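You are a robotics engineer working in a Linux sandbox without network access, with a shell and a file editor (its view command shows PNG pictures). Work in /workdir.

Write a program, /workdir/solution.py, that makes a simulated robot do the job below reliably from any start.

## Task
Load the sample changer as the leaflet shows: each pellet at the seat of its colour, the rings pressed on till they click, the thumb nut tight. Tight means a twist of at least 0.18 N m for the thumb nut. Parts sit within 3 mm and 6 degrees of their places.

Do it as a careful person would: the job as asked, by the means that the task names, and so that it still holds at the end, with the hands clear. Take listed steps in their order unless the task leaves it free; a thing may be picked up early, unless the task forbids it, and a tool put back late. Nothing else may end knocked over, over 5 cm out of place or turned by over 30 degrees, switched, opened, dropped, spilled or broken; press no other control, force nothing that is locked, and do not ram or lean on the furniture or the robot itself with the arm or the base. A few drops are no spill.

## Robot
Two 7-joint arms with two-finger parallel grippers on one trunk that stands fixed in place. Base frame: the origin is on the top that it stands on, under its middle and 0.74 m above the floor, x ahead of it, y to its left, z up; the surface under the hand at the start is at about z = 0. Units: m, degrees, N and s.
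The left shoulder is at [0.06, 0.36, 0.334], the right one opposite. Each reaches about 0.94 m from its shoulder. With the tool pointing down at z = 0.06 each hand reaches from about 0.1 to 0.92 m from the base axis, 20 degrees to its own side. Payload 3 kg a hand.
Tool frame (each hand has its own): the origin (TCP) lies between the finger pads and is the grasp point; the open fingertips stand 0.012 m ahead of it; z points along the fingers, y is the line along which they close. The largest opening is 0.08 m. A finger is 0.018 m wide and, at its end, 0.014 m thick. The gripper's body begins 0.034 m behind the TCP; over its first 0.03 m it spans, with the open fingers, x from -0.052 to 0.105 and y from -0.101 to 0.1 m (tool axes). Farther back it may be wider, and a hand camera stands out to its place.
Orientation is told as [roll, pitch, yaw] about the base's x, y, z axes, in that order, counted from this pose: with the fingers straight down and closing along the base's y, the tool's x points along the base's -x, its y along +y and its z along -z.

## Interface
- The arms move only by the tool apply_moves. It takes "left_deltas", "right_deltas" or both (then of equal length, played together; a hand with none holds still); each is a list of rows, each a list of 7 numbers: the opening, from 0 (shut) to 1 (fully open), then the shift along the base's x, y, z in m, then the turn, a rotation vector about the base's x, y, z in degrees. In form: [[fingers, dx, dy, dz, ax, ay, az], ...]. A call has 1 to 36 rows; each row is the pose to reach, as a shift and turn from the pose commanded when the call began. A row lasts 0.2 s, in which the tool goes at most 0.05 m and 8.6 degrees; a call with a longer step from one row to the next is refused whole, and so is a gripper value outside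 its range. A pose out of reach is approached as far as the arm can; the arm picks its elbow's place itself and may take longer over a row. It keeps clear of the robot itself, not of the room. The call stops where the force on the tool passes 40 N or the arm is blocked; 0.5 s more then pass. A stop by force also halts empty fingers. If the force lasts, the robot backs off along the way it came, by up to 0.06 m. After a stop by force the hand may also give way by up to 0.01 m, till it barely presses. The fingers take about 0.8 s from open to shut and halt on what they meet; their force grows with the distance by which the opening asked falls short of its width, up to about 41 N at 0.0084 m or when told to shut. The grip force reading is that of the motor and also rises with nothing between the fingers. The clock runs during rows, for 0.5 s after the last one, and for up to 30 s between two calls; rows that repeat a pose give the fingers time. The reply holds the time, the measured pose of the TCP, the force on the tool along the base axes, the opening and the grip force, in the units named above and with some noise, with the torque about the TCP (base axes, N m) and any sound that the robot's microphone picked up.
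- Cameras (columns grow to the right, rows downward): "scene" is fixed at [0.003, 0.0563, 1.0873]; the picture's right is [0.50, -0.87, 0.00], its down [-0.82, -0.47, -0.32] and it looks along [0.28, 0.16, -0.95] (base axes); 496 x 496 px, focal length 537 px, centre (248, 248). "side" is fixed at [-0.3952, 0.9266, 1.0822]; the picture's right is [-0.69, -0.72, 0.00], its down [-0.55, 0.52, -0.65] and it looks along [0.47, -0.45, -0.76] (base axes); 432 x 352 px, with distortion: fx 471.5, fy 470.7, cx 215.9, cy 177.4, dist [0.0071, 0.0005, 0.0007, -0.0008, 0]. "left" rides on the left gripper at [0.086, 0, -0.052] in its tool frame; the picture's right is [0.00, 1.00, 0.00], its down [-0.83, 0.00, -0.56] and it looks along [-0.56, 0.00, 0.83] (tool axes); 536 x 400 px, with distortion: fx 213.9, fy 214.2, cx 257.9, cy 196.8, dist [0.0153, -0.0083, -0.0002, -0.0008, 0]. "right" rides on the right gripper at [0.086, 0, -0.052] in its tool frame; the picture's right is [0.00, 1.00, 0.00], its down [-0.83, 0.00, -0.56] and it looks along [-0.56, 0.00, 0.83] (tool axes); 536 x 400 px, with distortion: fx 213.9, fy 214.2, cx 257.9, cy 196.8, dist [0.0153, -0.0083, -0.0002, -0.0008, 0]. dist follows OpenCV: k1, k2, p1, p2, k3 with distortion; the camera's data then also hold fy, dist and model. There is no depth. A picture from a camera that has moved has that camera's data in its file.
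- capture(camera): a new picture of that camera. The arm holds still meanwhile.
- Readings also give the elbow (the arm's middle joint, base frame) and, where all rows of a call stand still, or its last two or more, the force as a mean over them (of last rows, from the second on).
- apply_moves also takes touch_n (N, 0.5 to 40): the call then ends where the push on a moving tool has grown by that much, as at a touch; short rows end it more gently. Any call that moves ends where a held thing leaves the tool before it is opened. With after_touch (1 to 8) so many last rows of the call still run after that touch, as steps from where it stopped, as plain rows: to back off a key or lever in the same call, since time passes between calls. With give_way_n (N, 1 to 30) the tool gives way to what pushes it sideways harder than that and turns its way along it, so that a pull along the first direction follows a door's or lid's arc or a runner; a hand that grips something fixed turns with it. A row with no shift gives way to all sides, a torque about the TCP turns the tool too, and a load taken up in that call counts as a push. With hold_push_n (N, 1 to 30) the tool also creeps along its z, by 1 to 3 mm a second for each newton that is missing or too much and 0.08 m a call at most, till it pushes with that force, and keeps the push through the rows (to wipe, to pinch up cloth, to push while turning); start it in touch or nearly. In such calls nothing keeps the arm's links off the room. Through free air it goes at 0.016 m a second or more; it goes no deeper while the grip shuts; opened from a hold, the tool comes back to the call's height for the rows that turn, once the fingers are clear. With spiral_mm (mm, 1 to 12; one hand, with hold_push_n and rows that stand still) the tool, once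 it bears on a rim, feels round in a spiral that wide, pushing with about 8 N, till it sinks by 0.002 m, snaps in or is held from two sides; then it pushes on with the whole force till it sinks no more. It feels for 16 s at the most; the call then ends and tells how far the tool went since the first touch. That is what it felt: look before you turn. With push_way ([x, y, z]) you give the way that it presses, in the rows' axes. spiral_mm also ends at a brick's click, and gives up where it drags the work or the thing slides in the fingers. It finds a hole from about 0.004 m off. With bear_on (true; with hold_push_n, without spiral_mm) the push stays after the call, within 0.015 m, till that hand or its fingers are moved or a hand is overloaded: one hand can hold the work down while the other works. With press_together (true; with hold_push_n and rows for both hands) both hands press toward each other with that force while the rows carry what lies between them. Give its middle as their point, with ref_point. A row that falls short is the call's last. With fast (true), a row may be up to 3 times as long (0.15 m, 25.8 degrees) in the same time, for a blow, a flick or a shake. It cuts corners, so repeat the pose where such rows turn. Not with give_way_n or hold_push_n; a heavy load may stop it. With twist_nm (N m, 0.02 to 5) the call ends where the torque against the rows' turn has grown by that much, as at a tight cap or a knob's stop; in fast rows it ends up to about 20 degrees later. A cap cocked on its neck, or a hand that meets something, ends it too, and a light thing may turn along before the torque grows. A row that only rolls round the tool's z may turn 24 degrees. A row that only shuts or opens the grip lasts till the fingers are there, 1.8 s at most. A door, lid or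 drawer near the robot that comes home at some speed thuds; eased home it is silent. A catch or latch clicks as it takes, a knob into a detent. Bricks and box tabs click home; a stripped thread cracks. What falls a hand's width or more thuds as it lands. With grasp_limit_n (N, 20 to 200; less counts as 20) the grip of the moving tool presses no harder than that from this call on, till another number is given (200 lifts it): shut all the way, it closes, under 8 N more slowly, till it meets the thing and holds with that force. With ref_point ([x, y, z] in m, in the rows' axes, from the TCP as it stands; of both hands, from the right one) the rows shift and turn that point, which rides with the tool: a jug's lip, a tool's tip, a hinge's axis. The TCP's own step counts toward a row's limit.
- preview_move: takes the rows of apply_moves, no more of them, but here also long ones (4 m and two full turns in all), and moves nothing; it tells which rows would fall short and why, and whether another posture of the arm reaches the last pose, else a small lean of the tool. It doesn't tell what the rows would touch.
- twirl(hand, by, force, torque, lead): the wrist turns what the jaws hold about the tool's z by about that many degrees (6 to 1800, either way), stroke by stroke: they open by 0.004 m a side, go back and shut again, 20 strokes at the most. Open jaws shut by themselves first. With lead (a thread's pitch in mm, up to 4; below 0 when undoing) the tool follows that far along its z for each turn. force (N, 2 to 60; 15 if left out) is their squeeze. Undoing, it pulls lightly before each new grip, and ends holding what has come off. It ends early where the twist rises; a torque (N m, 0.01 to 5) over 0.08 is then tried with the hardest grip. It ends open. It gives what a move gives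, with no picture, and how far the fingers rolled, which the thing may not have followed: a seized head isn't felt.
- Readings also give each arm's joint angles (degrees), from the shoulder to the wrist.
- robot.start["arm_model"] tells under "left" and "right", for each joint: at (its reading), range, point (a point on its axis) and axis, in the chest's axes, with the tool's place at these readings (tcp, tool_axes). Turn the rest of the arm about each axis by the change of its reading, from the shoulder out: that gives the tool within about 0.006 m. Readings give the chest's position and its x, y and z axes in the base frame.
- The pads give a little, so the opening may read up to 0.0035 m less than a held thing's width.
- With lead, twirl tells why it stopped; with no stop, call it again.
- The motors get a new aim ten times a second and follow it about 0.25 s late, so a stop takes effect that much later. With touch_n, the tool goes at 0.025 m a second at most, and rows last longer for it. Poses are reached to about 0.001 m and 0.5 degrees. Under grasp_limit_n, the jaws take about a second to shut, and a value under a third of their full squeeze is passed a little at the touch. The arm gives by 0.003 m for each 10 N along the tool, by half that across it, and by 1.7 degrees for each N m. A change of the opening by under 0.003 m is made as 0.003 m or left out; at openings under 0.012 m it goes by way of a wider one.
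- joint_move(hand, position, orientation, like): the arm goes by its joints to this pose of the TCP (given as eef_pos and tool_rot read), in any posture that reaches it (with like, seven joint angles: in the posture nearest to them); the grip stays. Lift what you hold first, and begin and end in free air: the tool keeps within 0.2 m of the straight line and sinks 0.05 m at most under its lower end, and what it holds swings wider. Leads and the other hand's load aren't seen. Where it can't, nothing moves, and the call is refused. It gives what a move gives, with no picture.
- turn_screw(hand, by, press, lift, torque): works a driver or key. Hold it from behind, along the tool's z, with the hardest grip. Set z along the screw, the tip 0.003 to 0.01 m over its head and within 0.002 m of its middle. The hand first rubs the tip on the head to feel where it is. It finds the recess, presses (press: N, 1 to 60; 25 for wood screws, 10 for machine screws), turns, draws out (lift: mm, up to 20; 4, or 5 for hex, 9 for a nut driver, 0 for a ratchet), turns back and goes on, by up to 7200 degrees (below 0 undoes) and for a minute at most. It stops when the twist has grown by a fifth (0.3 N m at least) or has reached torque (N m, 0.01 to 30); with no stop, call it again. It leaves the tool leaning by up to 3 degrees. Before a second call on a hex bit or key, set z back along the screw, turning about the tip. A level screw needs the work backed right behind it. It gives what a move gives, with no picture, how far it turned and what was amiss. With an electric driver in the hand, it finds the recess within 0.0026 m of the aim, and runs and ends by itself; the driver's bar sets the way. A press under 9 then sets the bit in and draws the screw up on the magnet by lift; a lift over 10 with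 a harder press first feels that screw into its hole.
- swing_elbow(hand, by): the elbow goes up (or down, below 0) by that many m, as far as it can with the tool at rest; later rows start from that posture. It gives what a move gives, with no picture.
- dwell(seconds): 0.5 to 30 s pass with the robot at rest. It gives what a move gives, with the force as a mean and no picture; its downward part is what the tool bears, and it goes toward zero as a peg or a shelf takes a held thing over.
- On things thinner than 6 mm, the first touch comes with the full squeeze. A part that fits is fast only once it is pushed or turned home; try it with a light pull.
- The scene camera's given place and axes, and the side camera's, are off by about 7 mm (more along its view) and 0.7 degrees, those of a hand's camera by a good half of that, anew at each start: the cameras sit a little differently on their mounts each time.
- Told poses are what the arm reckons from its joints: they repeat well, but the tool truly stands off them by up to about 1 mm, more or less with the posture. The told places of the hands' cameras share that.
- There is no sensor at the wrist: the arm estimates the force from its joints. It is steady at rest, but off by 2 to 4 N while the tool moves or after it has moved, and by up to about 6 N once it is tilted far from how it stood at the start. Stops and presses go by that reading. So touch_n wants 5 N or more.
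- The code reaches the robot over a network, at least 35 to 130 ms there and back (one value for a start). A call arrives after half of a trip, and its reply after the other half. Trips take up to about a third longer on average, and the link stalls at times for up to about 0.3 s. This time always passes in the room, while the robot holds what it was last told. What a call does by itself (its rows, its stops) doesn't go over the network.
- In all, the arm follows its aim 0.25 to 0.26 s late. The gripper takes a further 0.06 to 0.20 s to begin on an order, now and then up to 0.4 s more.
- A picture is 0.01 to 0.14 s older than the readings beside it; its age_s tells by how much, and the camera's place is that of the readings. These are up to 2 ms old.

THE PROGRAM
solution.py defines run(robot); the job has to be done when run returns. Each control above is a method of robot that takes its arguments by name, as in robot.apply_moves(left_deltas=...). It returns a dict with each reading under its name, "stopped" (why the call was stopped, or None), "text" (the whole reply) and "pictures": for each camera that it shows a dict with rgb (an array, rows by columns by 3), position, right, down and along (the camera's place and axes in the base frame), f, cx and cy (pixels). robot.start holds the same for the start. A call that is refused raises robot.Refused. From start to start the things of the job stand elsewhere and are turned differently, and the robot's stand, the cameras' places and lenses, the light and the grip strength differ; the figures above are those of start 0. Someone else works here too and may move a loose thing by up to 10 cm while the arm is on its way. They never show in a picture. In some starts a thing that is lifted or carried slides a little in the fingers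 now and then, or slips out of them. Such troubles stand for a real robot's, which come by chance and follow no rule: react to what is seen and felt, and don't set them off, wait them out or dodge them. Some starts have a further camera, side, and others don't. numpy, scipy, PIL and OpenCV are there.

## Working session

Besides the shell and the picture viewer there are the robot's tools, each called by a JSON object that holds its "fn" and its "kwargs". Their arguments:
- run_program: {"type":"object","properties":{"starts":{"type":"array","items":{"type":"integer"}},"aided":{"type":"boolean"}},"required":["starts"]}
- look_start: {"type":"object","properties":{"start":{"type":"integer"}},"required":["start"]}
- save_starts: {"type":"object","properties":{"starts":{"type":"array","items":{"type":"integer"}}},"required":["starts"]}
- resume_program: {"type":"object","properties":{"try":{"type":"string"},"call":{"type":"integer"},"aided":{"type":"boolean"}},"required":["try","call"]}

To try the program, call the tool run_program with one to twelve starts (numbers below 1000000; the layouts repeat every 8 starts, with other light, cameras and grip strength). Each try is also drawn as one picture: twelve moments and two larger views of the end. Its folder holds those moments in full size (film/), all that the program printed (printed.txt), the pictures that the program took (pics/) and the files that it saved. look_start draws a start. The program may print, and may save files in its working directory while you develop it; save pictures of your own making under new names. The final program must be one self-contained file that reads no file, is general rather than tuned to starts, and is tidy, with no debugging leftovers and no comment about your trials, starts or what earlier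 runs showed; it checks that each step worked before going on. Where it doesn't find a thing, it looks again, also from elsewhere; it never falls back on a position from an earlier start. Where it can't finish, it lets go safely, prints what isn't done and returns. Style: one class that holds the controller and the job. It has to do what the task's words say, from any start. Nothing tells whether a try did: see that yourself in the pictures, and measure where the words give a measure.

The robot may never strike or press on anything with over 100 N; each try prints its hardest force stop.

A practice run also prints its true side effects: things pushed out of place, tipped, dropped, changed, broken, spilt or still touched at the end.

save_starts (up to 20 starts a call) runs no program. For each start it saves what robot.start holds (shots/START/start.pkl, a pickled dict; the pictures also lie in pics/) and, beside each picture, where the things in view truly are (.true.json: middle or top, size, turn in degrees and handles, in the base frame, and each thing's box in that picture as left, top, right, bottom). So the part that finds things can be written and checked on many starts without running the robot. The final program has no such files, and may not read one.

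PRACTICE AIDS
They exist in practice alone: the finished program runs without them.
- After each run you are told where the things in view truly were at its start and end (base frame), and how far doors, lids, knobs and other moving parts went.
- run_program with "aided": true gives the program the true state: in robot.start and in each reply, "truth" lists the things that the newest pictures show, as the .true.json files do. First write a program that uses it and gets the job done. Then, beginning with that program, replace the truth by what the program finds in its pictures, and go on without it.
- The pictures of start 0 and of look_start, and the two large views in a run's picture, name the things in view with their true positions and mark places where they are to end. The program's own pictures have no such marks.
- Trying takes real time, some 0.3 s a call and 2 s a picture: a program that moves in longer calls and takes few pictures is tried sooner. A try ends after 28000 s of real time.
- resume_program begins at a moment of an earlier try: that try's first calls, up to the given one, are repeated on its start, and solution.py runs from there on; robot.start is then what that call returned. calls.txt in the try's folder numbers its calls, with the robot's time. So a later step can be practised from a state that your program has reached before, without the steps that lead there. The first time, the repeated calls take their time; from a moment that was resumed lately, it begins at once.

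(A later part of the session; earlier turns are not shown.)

```bash
cd /workdir && cat src/g_job.py
```

```text
    # ---------------------------------------------------------------- taking parts

    @staticmethod
    def sites_of(kind):
        return list(SEATS) if kind in ("cup", "pellet", "ring") else [STUD]

    def belongs(self, part, site):
        return part.kind != "pellet" or part.colour == self.changer.colours[site]

    def place_of(self, kind, site):
        """Where the middle of a part's foot is to be."""
        pose = self.changer.pose
        return np.r_[(pose if site == STUD else self.seat_centres(pose)[site])[:2], SHAPES[kind].rest]

    def grips_for(self, kind):
        """The grips that a part can be taken with, the upright one first; the last two reach farthest."""
        grips = [np.array([0, 0, -SHAPES[kind].grasp, 0])]
        for degrees, ahead in ((-15, 0), (15, 0), (-30, 0), (30, 0), (-45, 0), (30, 0.005), (-45, -0.005)):
            lean = np.radians(degrees)
            grips.append(np.r_[self.turn("y", lean) @ [ahead, 0, -SHAPES[kind].grasp - 0.002], lean])
        return grips

    def ways_to_take(self, arm, part, grip):
        opening = 2 * SHAPES[part.kind].radius + 0.014
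        return self.approaches(arm, part.foot, grip, opening, PICK_RISE, Bag(kind=part.kind, grip=grip), part, True)

    def ways_to_place(self, arm, held, site, loaded=True):
        """The approaches to a site; for the nut, those are cheap that leave the hand room to turn."""
        shape = SHAPES[held.kind]
        rise = max(shape.entry + 0.03 - shape.rest, 0.045)
        ways = self.approaches(arm, self.place_of(held.kind, site), held.grip, 2 * shape.radius + 0.008, rise, held,
                               "nut")
        if held.kind == "nut":
            rolls = (cdist(ways.top[:, :6], ways.top[:, :6]) < 1e-6).sum(1) / len(self.rolled(arm, arm.q[None]))
            ways.cost += 12 * (1 - rolls) + 4 * loaded * (1 - self.winding(arm, ways.top) / 3.2).clip(0)
        return ways

    def ways_on_to(self, arm, part, grip, site):
        """The ways to take a part, with the cost of going on from each to its site."""
        ways = self.ways_to_take(arm, part, grip)
        later = self.ways_to_place(arm, Bag(kind=part.kind, grip=grip), site)
        ways.cost += (self.distances(ways.top, later.top) + later.cost).min(1, initial=12)
        return ways

    def placing_costs(self, kind, site, grips):
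        """Per arm and grip, what it costs to put a part at a site; the nut takes an upright hand."""
        return np.array([[np.inf if kind == "nut" and grip[3] else
                          self.ways_to_place(arm, Bag(kind=kind, grip=grip), site).cost.min(initial=np.inf)
                          for grip in grips] for arm in self.arms.values()])

    def wanted_parts(self, kind, sites):
        """The known parts for these sites; searches the table while there is none."""
        for count in range(14):
            parts = [part for part in self.parts if part.kind == kind and any(self.belongs(part, s) for s in sites)]
            if parts:
                return parts
            if count == 7:
                self.unseen[:] = 1
            self.take_stock(self.look_elsewhere())
        raise RuntimeError(f"no {kind} is to be seen")

    def choose(self, kind, sites):
        """The arm, the part, the grip and the site that suit best for the next move.

        A part that one grip can't both take and place is set down on the way for another.
        """
        def costs_of(parts, sites, grips):
            take = np.array([[[self.ways_to_take(arm, part, grip).cost.min(initial=60) + 0.8 * (arm.pos[2] > 0.24)
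                               + 30 * max(0.1 - part.score, 0) for grip in grips] for arm in arms] for part in parts])
            place = np.array([self.placing_costs(kind, site, grips) for site in sites])
            place = np.minimum(place, 7 + place.min((1, 2), keepdims=True)).clip(0, 60)
            return take[:, None] + place + [(index > 0) + index / 3 for index in range(len(grips))]

        parts, arms, grips = self.wanted_parts(kind, sites), list(self.arms.values()), self.grips_for(kind)
        costs = costs_of(parts, sites, grips[:1])
        least = costs.min((2, 3)) + 200 * ~np.array([[self.belongs(part, site) for site in sites] for part in parts])
        i, j = min(zip(*linear_sum_assignment(least)), key=lambda pair: least[pair])
        costs = costs[i, j] if least[i, j] < 5.5 else costs_of([parts[i]], [sites[j]], grips)[0, 0]
        if costs.min() >= 60:
            self.lose_track(parts[i])
            raise RuntimeError(f"no hand can get at the {kind}")
        arm, grip = np.unravel_index(costs.argmin(), costs.shape)
        return arms[arm], parts[i], grips[grip], sites[j]

    def tool_for(self, arm, grip, foot):
        """The pose of the tool, facing as it does now, in which a gripped part stands upright at a place."""
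        rot = self.attitude(np.arctan2(-arm.rot[0, 1], arm.rot[1, 1]), -grip[3])
        return foot - rot @ TOOL_DOWN @ grip[:3], rot

    def lose_track(self, part):
        self.parts = [known for known in self.parts if known is not part]
        self.suspect(part.foot)

    def take(self, arm, part, grip, site):
        """Picks a part up; raises if it isn't where it was seen, or isn't caught."""
        kind, shape = part.kind, SHAPES[part.kind]
        opening = 2 * shape.radius + 0.014
        for _ in range(3):
            planned = part.foot.copy()
            self.set_fingers(arm, opening)
            self.go(arm, self.ways_on_to(arm, part, grip, site))
            above = self.look(arm.name)
            self.take_stock(above)
            if part.kind != kind or not self.belongs(part, site):
                raise RuntimeError(f"what was taken for a {kind} is another part")
            found = self.match_part(above, kind, part.foot, 9)
            if not found or found.score < 0:
                self.lose_track(part)
                raise RuntimeError(f"the {kind} isn't where it was seen")
            part.foot, _ = self.locate(above, kind, found.foot, 0.0056)
            if np.linalg.norm(part.foot - planned) < 0.008:
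                break
        pos, rot = self.tool_for(arm, grip, part.foot)
        top, start = pos - PICK_RISE * rot[:, 2], arm.q
        if not self.come_down(arm, pos, rot):
            arm.shunned = np.vstack([arm.shunned, start])
            self.reach(arm, top)
            raise RuntimeError(f"the fingers didn't get round the {kind}")
        foot, support = self.locate(self.look(arm.name), kind, part.foot, 0.0048)
        self.set_fingers(arm, 0)
        if abs(arm.width - 2 * shape.radius + 0.001) > 0.004:
            arm.shunned = np.vstack([arm.shunned, start])
            self.set_fingers(arm, opening)
            self.reach(arm, top)
            raise RuntimeError(f"the {kind} wasn't caught")
        offset = ((foot if support > 0.4 else part.foot) - arm.pos) @ arm.rot @ TOOL_DOWN
        self.parts = [known for known in self.parts if known is not part]
        arm.held = Bag(kind=kind, colour=part.colour, grip=np.r_[offset * [1, 0, 1], grip[3]], site=site, tries=0)
        self.reach(arm, top, within=0.005, step=0.015)

    # ---------------------------------------------------------------- putting parts in place

    def sight_grip(self, arm, view):
        grip, support = self.measure_grip(view, arm.held)
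        if support > 0.35:
            arm.held.grip = grip
        return support > 0.35

    def let_go(self, arm, rise):
        """Opens the fingers a little and draws them straight up."""
        held, arm.held = arm.held, None
        self.set_fingers(arm, 2 * SHAPES[held.kind].radius + 0.008)
        self.reach(arm, arm.pos + rise * UP, within=0.004, step=0.015)

    def set_aside(self, arm):
        """Stands the held part on a free spot, where it can be taken with the grip that suits its site best."""
        held, shape = arm.held, SHAPES[arm.held.kind]
        grips = self.grips_for(held.kind)
        costs = self.placing_costs(held.kind, held.site, grips) + np.arange(len(grips))
        taker, grip = np.unravel_index(costs.argmin(), costs.shape)
        taker, grip = self.arms[HANDS[taker]], grips[grip]
        size = COVER_RADIUS if held.kind == "cover" else shape.radius
        columns, spots = self.columns(), self.cells * [1, 1, 0]
        room = np.minimum((cdist(spots[:, :2], columns[:, :2]) - columns[:, 2]).min(1) - 0.02,
                          cdist(spots, spots[~self.bare]).min(1, initial=1)) - size
        spots = spots[(room > 0.025) & self.on_table(spots, size + 0.06)]
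        handy = sum(abs(np.linalg.norm((spots - each.shoulder)[:, :2], axis=1) - 0.42) for each in (arm, taker))
        for spot in spots[np.argsort(handy + 0.4 * np.linalg.norm(spots - arm.pos, axis=1))][:120:3]:
            part = Bag(kind=held.kind, colour=held.colour, foot=spot, score=0.2, missed=0, error=0.003)
            ways = self.approaches(arm, spot, held.grip, 2 * shape.radius + 0.008, PICK_RISE, held)
            if ways.cost.min(initial=9) < 4 and self.ways_to_take(taker, part, grip).cost.min(initial=9) < 3.5:
                break
        else:
            raise RuntimeError(f"there is no free spot for the {held.kind}")
        self.go(arm, ways)
        view = self.look(arm.name)
        self.sight_grip(arm, view)
        self.take_stock(view)
        if any(np.linalg.norm((known.foot - spot)[:2]) < size + 0.04 for known in self.parts):
            raise RuntimeError("the free spot is taken")
        pos, rot = self.tool_for(arm, held.grip, spot)
        self.reach(arm, pos + 0.012 * UP, rot, touch_n=TOUCH_FORCE)
        self.move(arm, pos - 0.005 * UP, step=0.0015, touch_n=TOUCH_FORCE)
        self.let_go(arm, PICK_RISE)
        self.parts.append(part)

    def line_up(self, arm, site):
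        """Brings the held part over its site and measures both; tells whether this arm can put it there."""
        held = arm.held
        for _ in range(4):
            ways = self.ways_to_place(arm, held, site)
            if not len(ways.cost) or (held.kind == "nut" and abs(held.grip[3]) > 0.05):
                return False
            planned, lean = self.place_of(held.kind, site), held.grip[3]
            self.go(arm, ways)
            view = self.look(arm.name)
            if not self.sight_grip(arm, view):
                return False
            if not self.follow_changer(view):
                self.search_changer(arm)
            elif np.linalg.norm(self.place_of(held.kind, site) - planned) < 0.005 and abs(held.grip[3] - lean) < 0.06:
                return True
        raise RuntimeError("the changer isn't where it was seen")

    def lower(self, arm, pos, depth):
        """Lowers the held part till the tool is within depth of a place; feels for the way in if it stops short."""
        for _ in range(3):
            if arm.pos[2] > pos[2] + 0.018:
                if not self.move(arm, arm.pos - 0.011 * UP, step=0.0012, touch_n=TOUCH_FORCE)["stopped"]:
                    self.move(arm, np.r_[arm.pos[:2], pos[2] + 0.004], step=0.004, touch_n=TOUCH_FORCE)
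            if arm.pos[2] < pos[2] + 0.018:
                self.move(arm, np.r_[arm.pos[:2], pos[2] - 0.004], step=0.0012, touch_n=TOUCH_FORCE)
            if arm.pos[2] < pos[2] + depth:
                return True
            self.move(arm, hold_push_n=10, spiral_mm=3, push_way=[0, 0, -1])
            if arm.pos[2] < pos[2] + depth:
                return True
        return False

    def come_down(self, arm, pos, rot):
        """Brings the tool down to a place by touch, and makes up on the last stretch for its drift to the side."""
        short = pos + (0.012 * UP if arm.held else -0.028 * rot[:, 2])
        if not self.reach(arm, short, rot, within=0.003, touch_n=TOUCH_FORCE):
            return False
        stopped = self.move(arm, pos + 0.3 * (arm.pos - short), step=0.003, touch_n=TOUCH_FORCE)["stopped"]
        return np.linalg.norm(arm.pos - pos) < (0.002 if stopped else 0.003)

    def place(self, arm):
        """Puts the held part in its place, or aside for another grip."""
        held, shape = arm.held, SHAPES[arm.held.kind]
        held.tries += 1
        if held.tries > 3 or not self.line_up(arm, held.site):
            return self.set_aside(arm)
        pos, rot = self.tool_for(arm, held.grip, self.place_of(held.kind, held.site))
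        top, start, clicks = arm.pos.copy(), arm.q, self.clicks
        entry = pos + (shape.entry - shape.rest) * UP
        if not self.come_down(arm, entry + 0.003 * UP, rot):
            arm.shunned = np.vstack([arm.shunned, start])
            self.reach(arm, top)
            raise RuntimeError(f"the {held.kind} didn't get down to its place")
        if held.kind == "nut":
            home = self.start_thread(arm, entry)
        else:
            home = self.lower(arm, pos, 0.0045 if held.kind == "ring" else 0.002)
        if not home and self.clicks == clicks:
            self.reach(arm, np.r_[arm.pos[:2], top[2]], step=0.01)
            raise RuntimeError(f"the {held.kind} didn't go home")
        if held.kind == "ring" and self.clicks == clicks:
            self.push(arm)
        self.let_go(arm, top[2] - arm.pos[2])
        self.sites[held.site].append(held.kind)
        self.inspect(arm, held.kind, held.site)
        if held.kind == "ring" and self.clicks == clicks:
            self.press_ring(arm, held.site)

    def push(self, arm):
        """Presses down with the force that a ring needs to click, and eases off again."""
        self.move(arm, arm.pos - 0.02 * UP, step=0.0015, touch_n=SNAP_FORCE)
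        self.move(arm, arm.pos + 0.002 * UP)

    def press_ring(self, arm, site):
        """Presses a ring that lies on its cup home with the fingertips."""
        shape, clicks = SHAPES["ring"], self.clicks
        grip = np.array([0, 0, -shape.height - 0.012, 0])
        for _ in range(3):
            place = self.place_of("ring", site)
            ways = {each.name: self.approaches(each, place + 0.008 * UP, grip, 0.022, 0.04)
                    for each in (arm, self.other(arm))}
            arm = self.arms[min(ways, key=lambda name: ways[name].cost.min(initial=np.inf))]
            self.set_fingers(arm, 0.022)
            self.go(arm, ways[arm.name])
            top = arm.pos.copy()
            self.follow_changer(self.look(arm.name))
            pos, rot = self.tool_for(arm, grip, self.place_of("ring", site))
            self.come_down(arm, pos + 0.007 * UP, rot)
            self.push(arm)
            self.reach(arm, top, step=0.015)
            if self.clicks > clicks or self.inspect(arm, "ring", site)[2] < place[2] + 0.001:
                return
        self.sites[site].remove("ring")
        raise RuntimeError("a ring doesn't click")

    def start_thread(self, arm, entry):
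        """Sets the nut on the stud and gives it a first turn under a light push; tells whether it took."""
        self.move(arm, np.r_[arm.pos[:2], entry[2] - 0.006], step=0.001, touch_n=6)
        if abs(arm.pos[2] - entry[2] + 0.001) > 0.0025:
            return False
        axis = arm.rot @ TOOL_DOWN @ arm.held.grip[:3] * [1, 1, 0]
        turn = self.turn("z", -min(self.winding(arm, arm.q[None])[0] - 0.15, 3.0))
        self.move(arm, rot=turn @ arm.rot, hold_push_n=5, ref_point=axis.tolist())
        return True

    @staticmethod
    def winding(arm, q):
        """How far the last joint can still turn the tool clockwise, seen from above."""
        return q[:, 6] - arm.low[6] if arm.name == "left" else arm.high[6] - q[:, 6]

    def tighten(self):
        """Runs the nut down till it resists twice in a row while it sits on the cover's hub."""
        shape, grip = SHAPES["nut"], self.grips_for("nut")[0]
        opening, twist, resisted = 2 * shape.radius + 0.012, LEAST_TWIST, 0
        ways = {name: self.ways_to_place(arm, Bag(kind="nut", grip=grip), STUD, loaded=False)
                for name, arm in self.arms.items()}
        arm = min(self.arms.values(), key=lambda arm: ways[arm.name].cost.min(initial=np.inf) + 8 * arm.pos[2])
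        self.set_fingers(arm, opening)
        self.go(arm, ways[arm.name])
        top = arm.pos.copy()
        foot = self.inspect(arm, "nut", STUD)
        pos, rot = self.tool_for(arm, grip, np.r_[self.changer.pose[:2], foot[2]])
        if self.come_down(arm, pos, rot):
            self.set_fingers(arm, 0)
            twist = np.clip(TWIST_PER_SQUEEZE * arm.squeeze, LEAST_TWIST, MOST_TWIST)
            turns = (foot[2] - shape.rest) / THREAD_PITCH
            while turns > -2.5 and resisted < 2:
                by = 30 if resisted else 360 if turns > 1.5 else 120
                reply = self.read(self.robot.twirl(hand=arm.name, by=by, force=15, torque=float(twist),
                                                   lead=THREAD_PITCH * 1000))
                arm.fingers = arm.width / FULL_OPENING
                resisted = resisted + 1 if "twist" in str(reply["stopped"]) else 0
                turns -= max(reply.get("fingers rolled", by), 20) / 360
                pos[2] = shape.rest + shape.grasp + max(turns, 0) * THREAD_PITCH
                if np.linalg.norm(arm.pos - pos) > 0.0015:
                    self.move(arm, pos, self.tool_for(arm, grip, foot)[1], touch_n=TOUCH_FORCE)
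        self.set_fingers(arm, opening)
        self.reach(arm, np.r_[arm.pos[:2], top[2]], step=0.015)
        self.tight = resisted == 2 and self.inspect(arm, "nut", STUD)[2] < shape.rest + 0.002
        if not self.tight:
            raise RuntimeError("the nut isn't tight yet")

    def inspect(self, arm, kind, site):
        """Where the foot of a part that was put in place shows; raises if no view shows it there."""
        for attempt in range(3):
            if attempt:
                ways = self.over_changer(arm)
                ways.cost += 5 * (self.tool_pose(arm, ways.top)[1][:, :, 0] @ arm.rot[:, 0] > 0)
                self.go(arm, ways)
            view = self.look(arm.name)
            self.follow_changer(view)
            place = self.place_of(kind, site)
            rises = np.arange(0, 0.0101 if kind == "nut" else 0.0041, 0.002)
            foot, support = max((self.fit_part([view], kind, place + rise * UP, (0.0005, 0.0005, 0.002))
                                 for rise in rises), key=lambda fit: fit[1])
            right = kind != "pellet" or self.colour_of(view, kind, foot) == self.changer.colours[site]
            if support > 0.35 and right and np.linalg.norm((foot - place)[:2]) < 0.0025:
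                return foot
        self.sites[site].remove(kind)
        self.suspect(place)
        raise RuntimeError(f"the {kind} doesn't show in its place")

    # ---------------------------------------------------------------- the job

    def open_sites(self, kind):
        return [site for site in self.sites_of(kind) if kind not in self.sites[site]]

    def persist(self, action, done, tries):
        """Repeats an action till something is done, whatever sets it back, but only so often."""
        for _ in range(tries):
            if not done():
                try:
                    action()
                except (RuntimeError, self.robot.Refused) as setback:
                    print(f"Setback: {setback}.")
        if not done():
            raise RuntimeError("too many setbacks")

    def advance(self, kind):
        """Takes the next move in a step of the leaflet."""
        if not self.open_sites(kind):
            return self.tighten()
        if not any(arm.held for arm in self.arms.values()):
            self.take(*self.choose(kind, self.open_sites(kind)))
        self.place(next(arm for arm in self.arms.values() if arm.held))

    def withdraw(self):
        """Puts down what a hand still holds and takes the hands well clear of the table."""
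        for arm in self.arms.values():
            try:
                if arm.held:
                    self.set_aside(arm)
                if arm.pos[2] < 0.24 and self.changer is not None:
                    q = self.free_stations(arm, 0.26)
                    self.travel(arm, q, self.strain(arm, q))
            except (RuntimeError, self.robot.Refused) as setback:
                print(f"Setback: {setback}.")

    def run(self):
        try:
            self.survey()
            for kind in SHAPES:
                self.persist(lambda: self.advance(kind), lambda: self.tight if kind == "nut" else not self.open_sites(kind),
                             10 + 3 * len(self.sites_of(kind)))
            print("The sample changer is loaded and the thumb nut is tight.")
        except (RuntimeError, self.robot.Refused) as reason:
            missing = [f"{len(self.open_sites(kind))} x {kind}" for kind in SHAPES if self.open_sites(kind)]
            print(f"Giving up: {reason}. Not done: {', '.join(missing + ['tightening the nut'])}.")
        self.withdraw()


def run(robot):
    SampleChangerJob(robot).run()
```

```bash
cd /workdir && cat src/c_view.py src/b_kin.py
```

```text
    # ---------------------------------------------------------------- pictures

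    @staticmethod
    def white_balance(rgb):
        """Channel gains that make grey things grey, from the two commonest tints: grey and the blue top."""
        logs = np.log(cv2.GaussianBlur(rgb.astype(np.float32), (0, 0), 1.5).reshape(-1, 3) + 4)
        tint = logs[:, 2] - logs[:, 0]
        casts = np.arange(-0.3, 0.3, 0.005)
        sample = tint[::7, None]
        grey = np.exp(-((sample - casts) / 0.04) ** 2).mean(0)
        blue = np.exp(-((sample - casts - TABLE_TINT) / 0.06) ** 2).mean(0)
        cast = casts[np.argmax(np.log(grey + 0.004) + np.log(blue + 0.004) - ((casts + 0.04) / 0.2) ** 2)]
        neutral = np.median(logs[abs(tint - cast) < 0.05] - logs[abs(tint - cast) < 0.05, 1:2], axis=0)
        return np.exp(neutral.mean() - neutral).astype(np.float32)

    @staticmethod
    def camera_axes(picture):
        u, _, vt = np.linalg.svd(np.array([picture["right"], picture["down"], picture["along"]]).T)
        return u @ vt

    def make_view(self, name, picture):
        """A picture with its camera's pose, its edges and the pixels that the robot doesn't hide."""
        if name not in self.gains:
            self.gains[name] = self.white_balance(picture["rgb"])
        image = picture["rgb"].astype(np.float32) * self.gains[name]
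        view = Bag(name=name, image=image, smooth=cv2.GaussianBlur(image, (0, 0), 0.7),
                   pos=np.array(picture["position"]), rot=self.camera_axes(picture),
                   focal=np.array([picture["f"], picture.get("fy", picture["f"])]),
                   centre=np.array([picture["cx"], picture["cy"]]) - 0.5,
                   dist=np.array(picture.get("dist", np.zeros(5))))
        if name in HANDS:
            arm = self.arms[name]
            view.tool_pos, view.tool_rot = arm.pos.copy(), view.rot @ arm.mount_rot.T
            self.pose_camera(view, arm.calibration)
        view.flow = self.edge_field(view.smooth)
        view.past_fingers = self.unhidden(view, *self.robot_balls(name))
        view.clear = view.past_fingers.copy()
        for arm in self.arms.values():
            if arm.held:
                load = self.load_balls(arm.held, sheet=False)
                view.clear *= self.unhidden(view, arm.pos + load[:, :3] @ arm.rot.T, load[:, 3])
        return view

    def pose_camera(self, view, calibration):
        """Sets a hand camera's pose from the tool's, with a small shift and turn of the camera on its mount."""
        arm = self.arms[view.name]
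        view.pos = view.tool_pos + view.tool_rot @ (arm.mount_pos + calibration[:3])
        view.rot = view.tool_rot @ Rotation.from_rotvec(calibration[3:]).as_matrix() @ arm.mount_rot

    @staticmethod
    def edge_field(image, floor=EDGE_FLOOR):
        """Per pixel a complex number: twice the gradient's angle, and a length that tends to 1 on edges."""
        root = np.sqrt(image.clip(0) + 6)
        grad = cv2.Sobel(root, -1, 1, 0, scale=1 / 8) + 1j * cv2.Sobel(root, -1, 0, 1, scale=1 / 8)
        field = (grad ** 2).sum(2)
        return (field / (abs(field) + floor ** 2)).astype(np.complex64)

    @staticmethod
    def project(view, points):
        """Pixel column and row of points; far outside the picture for those beside or behind the camera."""
        local = (points - view.pos) @ view.rot
        depth = np.maximum(local[..., 2], 1e-6)
        x, y = local[..., 0] / depth, local[..., 1] / depth
        x, y = x.clip(-2, 2), y.clip(-2, 2)
        k1, k2, p1, p2, k3 = view.dist
        r2 = x * x + y * y
        scale = 1 + r2 * (k1 + r2 * (k2 + r2 * k3))
        bent = np.stack([x * scale + 2 * p1 * x * y + p2 * (r2 + 2 * x * x),
                         y * scale + p1 * (r2 + 2 * y * y) + 2 * p2 * x * y], -1)
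        return np.where(local[..., 2:] > 1e-6, bent * view.focal + view.centre, -100.0)

    @staticmethod
    def rays(view, pixels):
        matrix = np.array([[view.focal[0], 0, view.centre[0]], [0, view.focal[1], view.centre[1]], [0, 0, 1]])
        flat = cv2.undistortPoints(np.array(pixels, float).reshape(-1, 1, 2), matrix, view.dist)[:, 0]
        rays = np.c_[flat, np.ones(len(flat))] @ view.rot.T
        return rays / np.linalg.norm(rays, axis=1)[:, None]

    @staticmethod
    def sample(image, pixels):
        """Interpolated values of an image at an array of pixels; zero outside."""
        if np.iscomplexobj(image):
            pair = SampleChangerJob.sample(image.view(np.float32).reshape(image.shape + (2,)), pixels)
            return pair[..., 0] + 1j * pair[..., 1]
        flat = pixels.reshape(-1, 2).astype(np.float32)
        padded = np.vstack([flat, np.zeros((-len(flat) % 1024 or 1024, 2), np.float32)]).reshape(-1, 1024, 2)
        values = cv2.remap(image, padded, None, cv2.INTER_LINEAR)
        return values.reshape((-1,) + image.shape[2:])[:len(flat)].reshape(pixels.shape[:-1] + image.shape[2:])

    def robot_balls(self, camera):
        """Centres and radii of balls round all of the robot that can get in a camera's way."""
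        centres, radii = [STAND_BALLS[:, :3]], [STAND_BALLS[:, 3]]
        for arm in self.arms.values():
            own = arm.name == camera
            body, size = self.balls(arm, arm.q[None])
            fingers = self.finger_balls(arm.width, fine=own)
            keep = slice(WRIST_BALL if own else None)
            centres += [body[0, keep], arm.foot[:, :3], arm.pos + fingers[:, :3] @ arm.rot.T]
            radii += [size[keep], arm.foot[:, 3], fingers[:, 3]]
        return np.vstack(centres), np.concatenate(radii)

    def unhidden(self, view, centres, radii):
        """1 for the pixels in which none of the balls stands in front of what may stand on the table, else 0."""
        centres = centres - view.pos
        outside = np.linalg.norm(centres, axis=1) > radii + 0.005
        centres, radii = centres[outside], radii[outside]
        rows, cols = view.image.shape[:2]
        grid = np.stack(np.meshgrid(np.arange(1.5, cols, 4), np.arange(1.5, rows, 4)), -1)
        rays = self.rays(view, grid)
        along = rays @ centres.T
        chords = radii ** 2 + along ** 2 - (centres ** 2).sum(1)
        heights = view.pos[2] + (along - np.sqrt(chords.clip(0))) * rays[:, 2:]
        hidden = ((along > 0) & (chords > 0) & ((heights > 0.026) | (along < 0.14))).any(1)
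        clear = cv2.resize((~hidden).reshape(grid.shape[:2]).astype(np.float32), None, fx=4, fy=4)[:rows, :cols]
        clear[:2] = clear[-2:] = clear[:, :2] = clear[:, -2:] = 0
        return np.ascontiguousarray(clear)

    @staticmethod
    def finger_balls(width, fine=False):
        """Balls that enclose both fingers at an opening, in the tool frame."""
        balls = (FINGER_OUTLINE if fine else FINGER_BALLS) + [0, width / 2, 0, 0]
        return np.vstack([balls, balls * [1, -1, 1, 1]])

    @staticmethod
    def grid(centre, half, step, z):
        """Points of a level square; the first index runs along y, the second along x."""
        line = np.arange(-half, half + step / 2, step)
        x, y = np.meshgrid(centre[0] + line, centre[1] + line)
        return np.stack([x, y, np.full_like(x, z)], -1)

    @staticmethod
    def grain(view, points):
        """The length on a level surface that one pixel spans at these points, along the line of sight."""
        sight = points - view.pos
        depth = np.maximum(sight @ view.rot[:, 2], 0)
        return np.sqrt(depth * np.linalg.norm(sight, axis=-1)) * np.linalg.norm(sight, axis=-1) / (
            np.maximum(-sight[..., 2], 1e-3) * view.focal[0])

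    # ---------------------------------------------------------------- table, wall and leaflet

    def table_seen(self, views, points):
        """Per point, in how many views the table's top shows behind it, and in how many something else."""
        table, other = np.zeros(points.shape[:-1], np.float32), np.zeros(points.shape[:-1], np.float32)
        for view in views:
            logs = np.log(cv2.medianBlur(view.smooth, 5) + 4)
            tint = logs[..., 2] - logs[..., 0]
            green = logs[..., 1] - (logs[..., 0] + logs[..., 2]) / 2
            blue = (abs(tint - TABLE_TINT - 0.04) < 0.19) & (abs(green) < 0.1)
            blue = cv2.morphologyEx(blue.astype(np.float32), cv2.MORPH_OPEN, np.ones((7, 7), np.uint8))
            pixels = self.project(view, points)
            steep = (view.pos[2] - points[..., 2]) > 0.22 * np.linalg.norm(view.pos - points, axis=-1)
            usable = (self.sample(view.clear, pixels) > 0.99) & steep
            shows = self.sample(blue, pixels) > 0.5
            table += usable & shows
            other += usable & ~shows
        return table, other

    def find_wall(self, views):
        """Fits the table's top to the views; the wall stands along its far edge."""
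        step = 0.01
        points = self.grid((0.3, 0), 1.3, step, 0)
        table, other = self.table_seen(views, points)
        evidence = np.minimum(table, 2) - 0.25 * np.minimum(other, 3) * (table == 0)
        middle = (len(points) - 1) / 2
        best = -np.inf
        for degrees in np.arange(-80, 80, 1.0):
            matrix = cv2.getRotationMatrix2D((middle, middle), degrees, 1)
            box = tuple(int(round(side / step)) for side in TABLE_SIZE)
            score = cv2.boxFilter(cv2.warpAffine(evidence.astype(np.float32), matrix, evidence.shape), -1, box,
                                  borderType=cv2.BORDER_CONSTANT)
            _, top, _, place = cv2.minMaxLoc(score)
            if top > best:
                best = top
                axes = self.turn("z", np.radians(degrees))
                self.table = Bag(yaw=np.radians(degrees), axes=axes,
                                 centre=[0.3, 0, 0] + axes @ np.r_[np.array(place) - middle, 0] * step)
        cells = self.grid((0, 0), max(TABLE_SIZE) / 2, 0.025, 0.015).reshape(-1, 3)
        cells = cells @ self.table.axes.T + self.table.centre
        self.cells = cells[self.on_table(cells) & ~self.under_robot(cells)]
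        self.unseen = np.ones(len(self.cells))
        table, other = self.table_seen(views, self.cells * [1, 1, 0])
        self.bare = table > other

    def on_table(self, points, margin=0.0):
        local = (points - self.table.centre) @ self.table.axes
        return (abs(local[..., :2]) < np.array(TABLE_SIZE) / 2 - margin).all(-1)

    def under_robot(self, points):
        feet = np.vstack([STAND_BALLS[:1]] + [arm.foot[arm.foot[:, 2] < 0.03] for arm in self.arms.values()])
        return (cdist(points[:, :2], feet[:, :2]) < feet[:, 3]).any(1)

    def find_leaflet(self, views):
        """Finds the leaning sheet as the slope behind which no view shows the table, then fits its borders."""
        step, (width, depth, height) = 0.008, LEAFLET_SIZE
        levels = np.linspace(0.01, height - 0.04, 6)
        feet = self.grid((0, 0), 0.72, step, 0) @ self.table.axes.T + self.table.centre
        free = [(self.table_seen(views, feet + z * UP)[0] > 0).astype(np.float32) for z in levels]
        found = []
        for angle in np.radians(np.arange(-40, 40.1, 2.0)):
            local = self.grid((0, 0), 0.32, step, 0) @ self.turn("z", angle)
            score = 0
            for z, layer in zip(levels, free):
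                ahead, beside = z * depth / height - local[..., 0], abs(local[..., 1]) - width / 2
                sheet = (abs(ahead) < 0.008) & (beside < -0.008)
                front = (abs(ahead - 0.028) < 0.008) & (beside < 0)
                sides = (abs(ahead) < 0.02) & (abs(beside - 0.02) < 0.012)
                kernel = front / front.sum() + 0.5 * sides / sides.sum() - 1.5 * sheet / sheet.sum()
                score = score + cv2.filter2D(layer, -1, kernel.astype(np.float32), borderType=cv2.BORDER_CONSTANT)
            _, top, _, (col, row) = cv2.minMaxLoc(np.where(self.on_table(feet, 0.1), score, -9))
            found.append((top / len(levels), *feet[row, col, :2], angle + self.table.yaw))
        score, *pose = max(found)
        if score < 0.3:
            return
        corners = np.array([[0, width / 2, 0.005], [0, -width / 2, 0.005],
                            [depth, -width / 2, height], [depth, width / 2, height]])
        borders = np.repeat(np.roll(corners, -1, 0) - corners, 30, 0)
        points = np.repeat(corners, 30, 0) + borders * np.tile(np.linspace(0.03, 0.97, 30), 4)[:, None]
        plain = [Bag(**vars(view) | {"smooth": cv2.medianBlur(view.image.clip(0, 255).astype(np.uint8), 7)
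                                     .astype(np.float32)}) for view in views]
        pose, _, _ = self.fit(plain, lambda view, _: (points, borders), self.image_on_table, pose,
                              (0.02, 0.02, 0.08), (12, 9, 7, 5, 4))
        self.leaflet = Bag(foot=np.r_[pose[:2], 0], axes=self.turn("z", pose[2]))

    def image_on_table(self, view, pose, points):
        """Pixels of the points of a thing that stands at x, y, turned by an angle."""
        return self.project(view, points @ self.turn("z", pose[2]).T + [pose[0], pose[1], 0])

    def behind_leaflet(self, view, points):
        """Whether the sheet stands between the camera and the points."""
        if self.leaflet is None:
            return np.zeros(points.shape[:-1], bool)
        width, depth, height = LEAFLET_SIZE
        eye, local = ((p - self.leaflet.foot) @ self.leaflet.axes for p in (view.pos, points))
        front_eye, front = (p @ [-height, 0, depth] - 0.003 for p in (eye, local))
        cross = eye + (local - eye) * (front_eye / (front_eye - front + 1e-12))[..., None]
        return (front_eye * front < 0) & (abs(cross[..., 1]) < width / 2 + 0.012) & (cross[..., 2] < height + 0.02)
    # ---------------------------------------------------------------- kinematics

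    @staticmethod
    def turn(axis, angle):
        """Rotation matrices about a coordinate axis, for one angle or an array of them."""
        angle = np.asarray(angle, float)
        k = "xyz".index(axis)
        i, j = (k + 1) % 3, (k + 2) % 3
        rot = np.zeros(angle.shape + (3, 3))
        rot[..., k, k] = 1
        rot[..., i, i] = rot[..., j, j] = np.cos(angle)
        rot[..., j, i] = np.sin(angle)
        rot[..., i, j] = -rot[..., j, i]
        return rot

    def attitude(self, yaw, pitch=0.0):
        """Tool axes with the camera looking toward yaw; a positive pitch leans it to look more steeply."""
        return self.turn("z", yaw) @ self.turn("y", pitch) @ TOOL_DOWN

    def links(self, q):
        """Rotation and shift of each link from the stretched pose, for postures q (n by 7)."""
        rot, shift = np.tile(np.eye(3), (len(q), 1, 1)), np.zeros((len(q), 3))
        rots, shifts = [], []
        for i, axis in enumerate(JOINT_AXES):
            turned = rot @ self.turn(axis, q[:, i])
            shift = shift + (rot - turned) @ JOINT_POINTS[i]
            rot = turned
            rots.append(rot)
            shifts.append(shift)
        return np.stack(rots, 1), np.stack(shifts, 1)

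    def tool_pose(self, arm, q):
        rots, shifts = self.links(q)
        pos = (rots[:, 6] @ TOOL_POINT + shifts[:, 6]) * arm.mirror + arm.shoulder
        return pos, rots[:, 6] * np.outer(arm.mirror, arm.mirror)

    def postures(self, arm, pos, rot, spacing=0.25):
        """Postures for a pose of the tool, spaced along the swing of the elbow; the last joint may be out of range."""
        q7 = np.radians(np.arange(-180, 180, 0.5))
        rot6 = (rot * np.outer(arm.mirror, arm.mirror)) @ self.turn("z", -q7)
        wrist = (pos - arm.shoulder) * arm.mirror - rot6 @ (TOOL_POINT - JOINT_POINTS[5])
        a, b, c = ELBOW_OFFSET, UPPER_ARM, FOREARM
        bend = ((wrist ** 2).sum(1) - 2 * a * a - b * b - c * c) / (2 * np.hypot(b * c - a * a, a * (b + c)))
        q4 = np.arctan2(a * (b + c), b * c - a * a) + np.arccos(bend.clip(-1, 1))
        u, v = a * np.cos(q4) - b * np.sin(q4) - a, a * np.sin(q4) + b * np.cos(q4) + c
        local = np.einsum("nji,nj->ni", rot6, wrist)
        sine = -local[:, 1] / u
        first = np.arcsin(sine.clip(-1, 1))
        found = []
        for q5 in (first, np.pi - first):
            q6 = np.arctan2(u * np.cos(q5), v) - np.arctan2(local[:, 0], local[:, 2])
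            rot3 = rot6 @ self.turn("y", -q6) @ self.turn("z", -q5) @ self.turn("y", -q4)
            for side in (1, -1):
                found.append(np.c_[np.arctan2(side * rot3[:, 1, 2], side * rot3[:, 0, 2]),
                                   side * np.arccos(rot3[:, 2, 2].clip(-1, 1)),
                                   np.arctan2(side * rot3[:, 2, 1], -side * rot3[:, 2, 0]), q4, q5, q6, q7])
        q = (np.vstack(found) - arm.low) % (2 * np.pi) + arm.low
        q = q[np.tile((abs(bend) < 1) & (abs(sine) < 1), 4) & (self.leeway(arm, q, 6) > 0.04)]
        q = q[np.argsort(abs(np.sin(q[:, 4] / 2)))]
        kept = []
        while len(q):
            kept.append(q[0])
            q = q[abs(q - q[0])[:, :6].max(1) > spacing]
        return np.reshape(kept, (-1, 7))

    @staticmethod
    def leeway(arm, q, joints=7):
        """The least angle by which a joint can still turn."""
        return np.minimum(q - arm.low, arm.high - q)[:, :joints].min(1)

    def rolled(self, arm, q, step=12):
        """Each posture with the last joint at angles all over its range."""
        rolls = np.arange(arm.low[6] + 0.12, arm.high[6] - 0.11, np.radians(step))
        return np.c_[np.repeat(q[:, :6], len(rolls), 0), np.tile(rolls, len(q))]

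    def jacobian(self, q):
        rots, shifts = self.links(q)
        axes = np.stack([rots[:, i, :, "xyz".index(axis)] for i, axis in enumerate(JOINT_AXES)], 1)
        points = np.einsum("nijk,ik->nij", rots, JOINT_POINTS) + shifts
        tip = rots[:, 6] @ TOOL_POINT + shifts[:, 6]
        return np.concatenate([np.cross(axes, tip[:, None] - points), axes], 2).transpose(0, 2, 1)

    def follow(self, arm, q, shift, steps=4):
        """The postures that the least joint motion leads to while the tool is shifted in a straight line."""
        twist = np.zeros((len(q), 6, 1))
        twist[:, :3, 0] = shift * arm.mirror / steps
        for _ in range(steps):
            jac = self.jacobian(q)
            gram = jac @ jac.transpose(0, 2, 1) + 1e-5 * np.eye(6)
            q = q + (jac.transpose(0, 2, 1) @ np.linalg.solve(gram, twist))[..., 0]
        return q

    def balls(self, arm, q):
        """Centres and radii of the balls that enclose an arm and its gripper, without the fingers."""
        rots, shifts = self.links(q)
        link = np.r_[ARM_BALLS[:, 0].astype(int), np.full(len(HAND_BALLS), 6)]
        local = np.vstack([ARM_BALLS[:, 1:4], HAND_BALLS[:, :3] + TOOL_POINT])
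        centres = np.einsum("nbjk,bk->nbj", rots[:, link], local) + shifts[:, link]
        return centres * arm.mirror + arm.shoulder, np.r_[ARM_BALLS[:, 4], HAND_BALLS[:, 3]]
```

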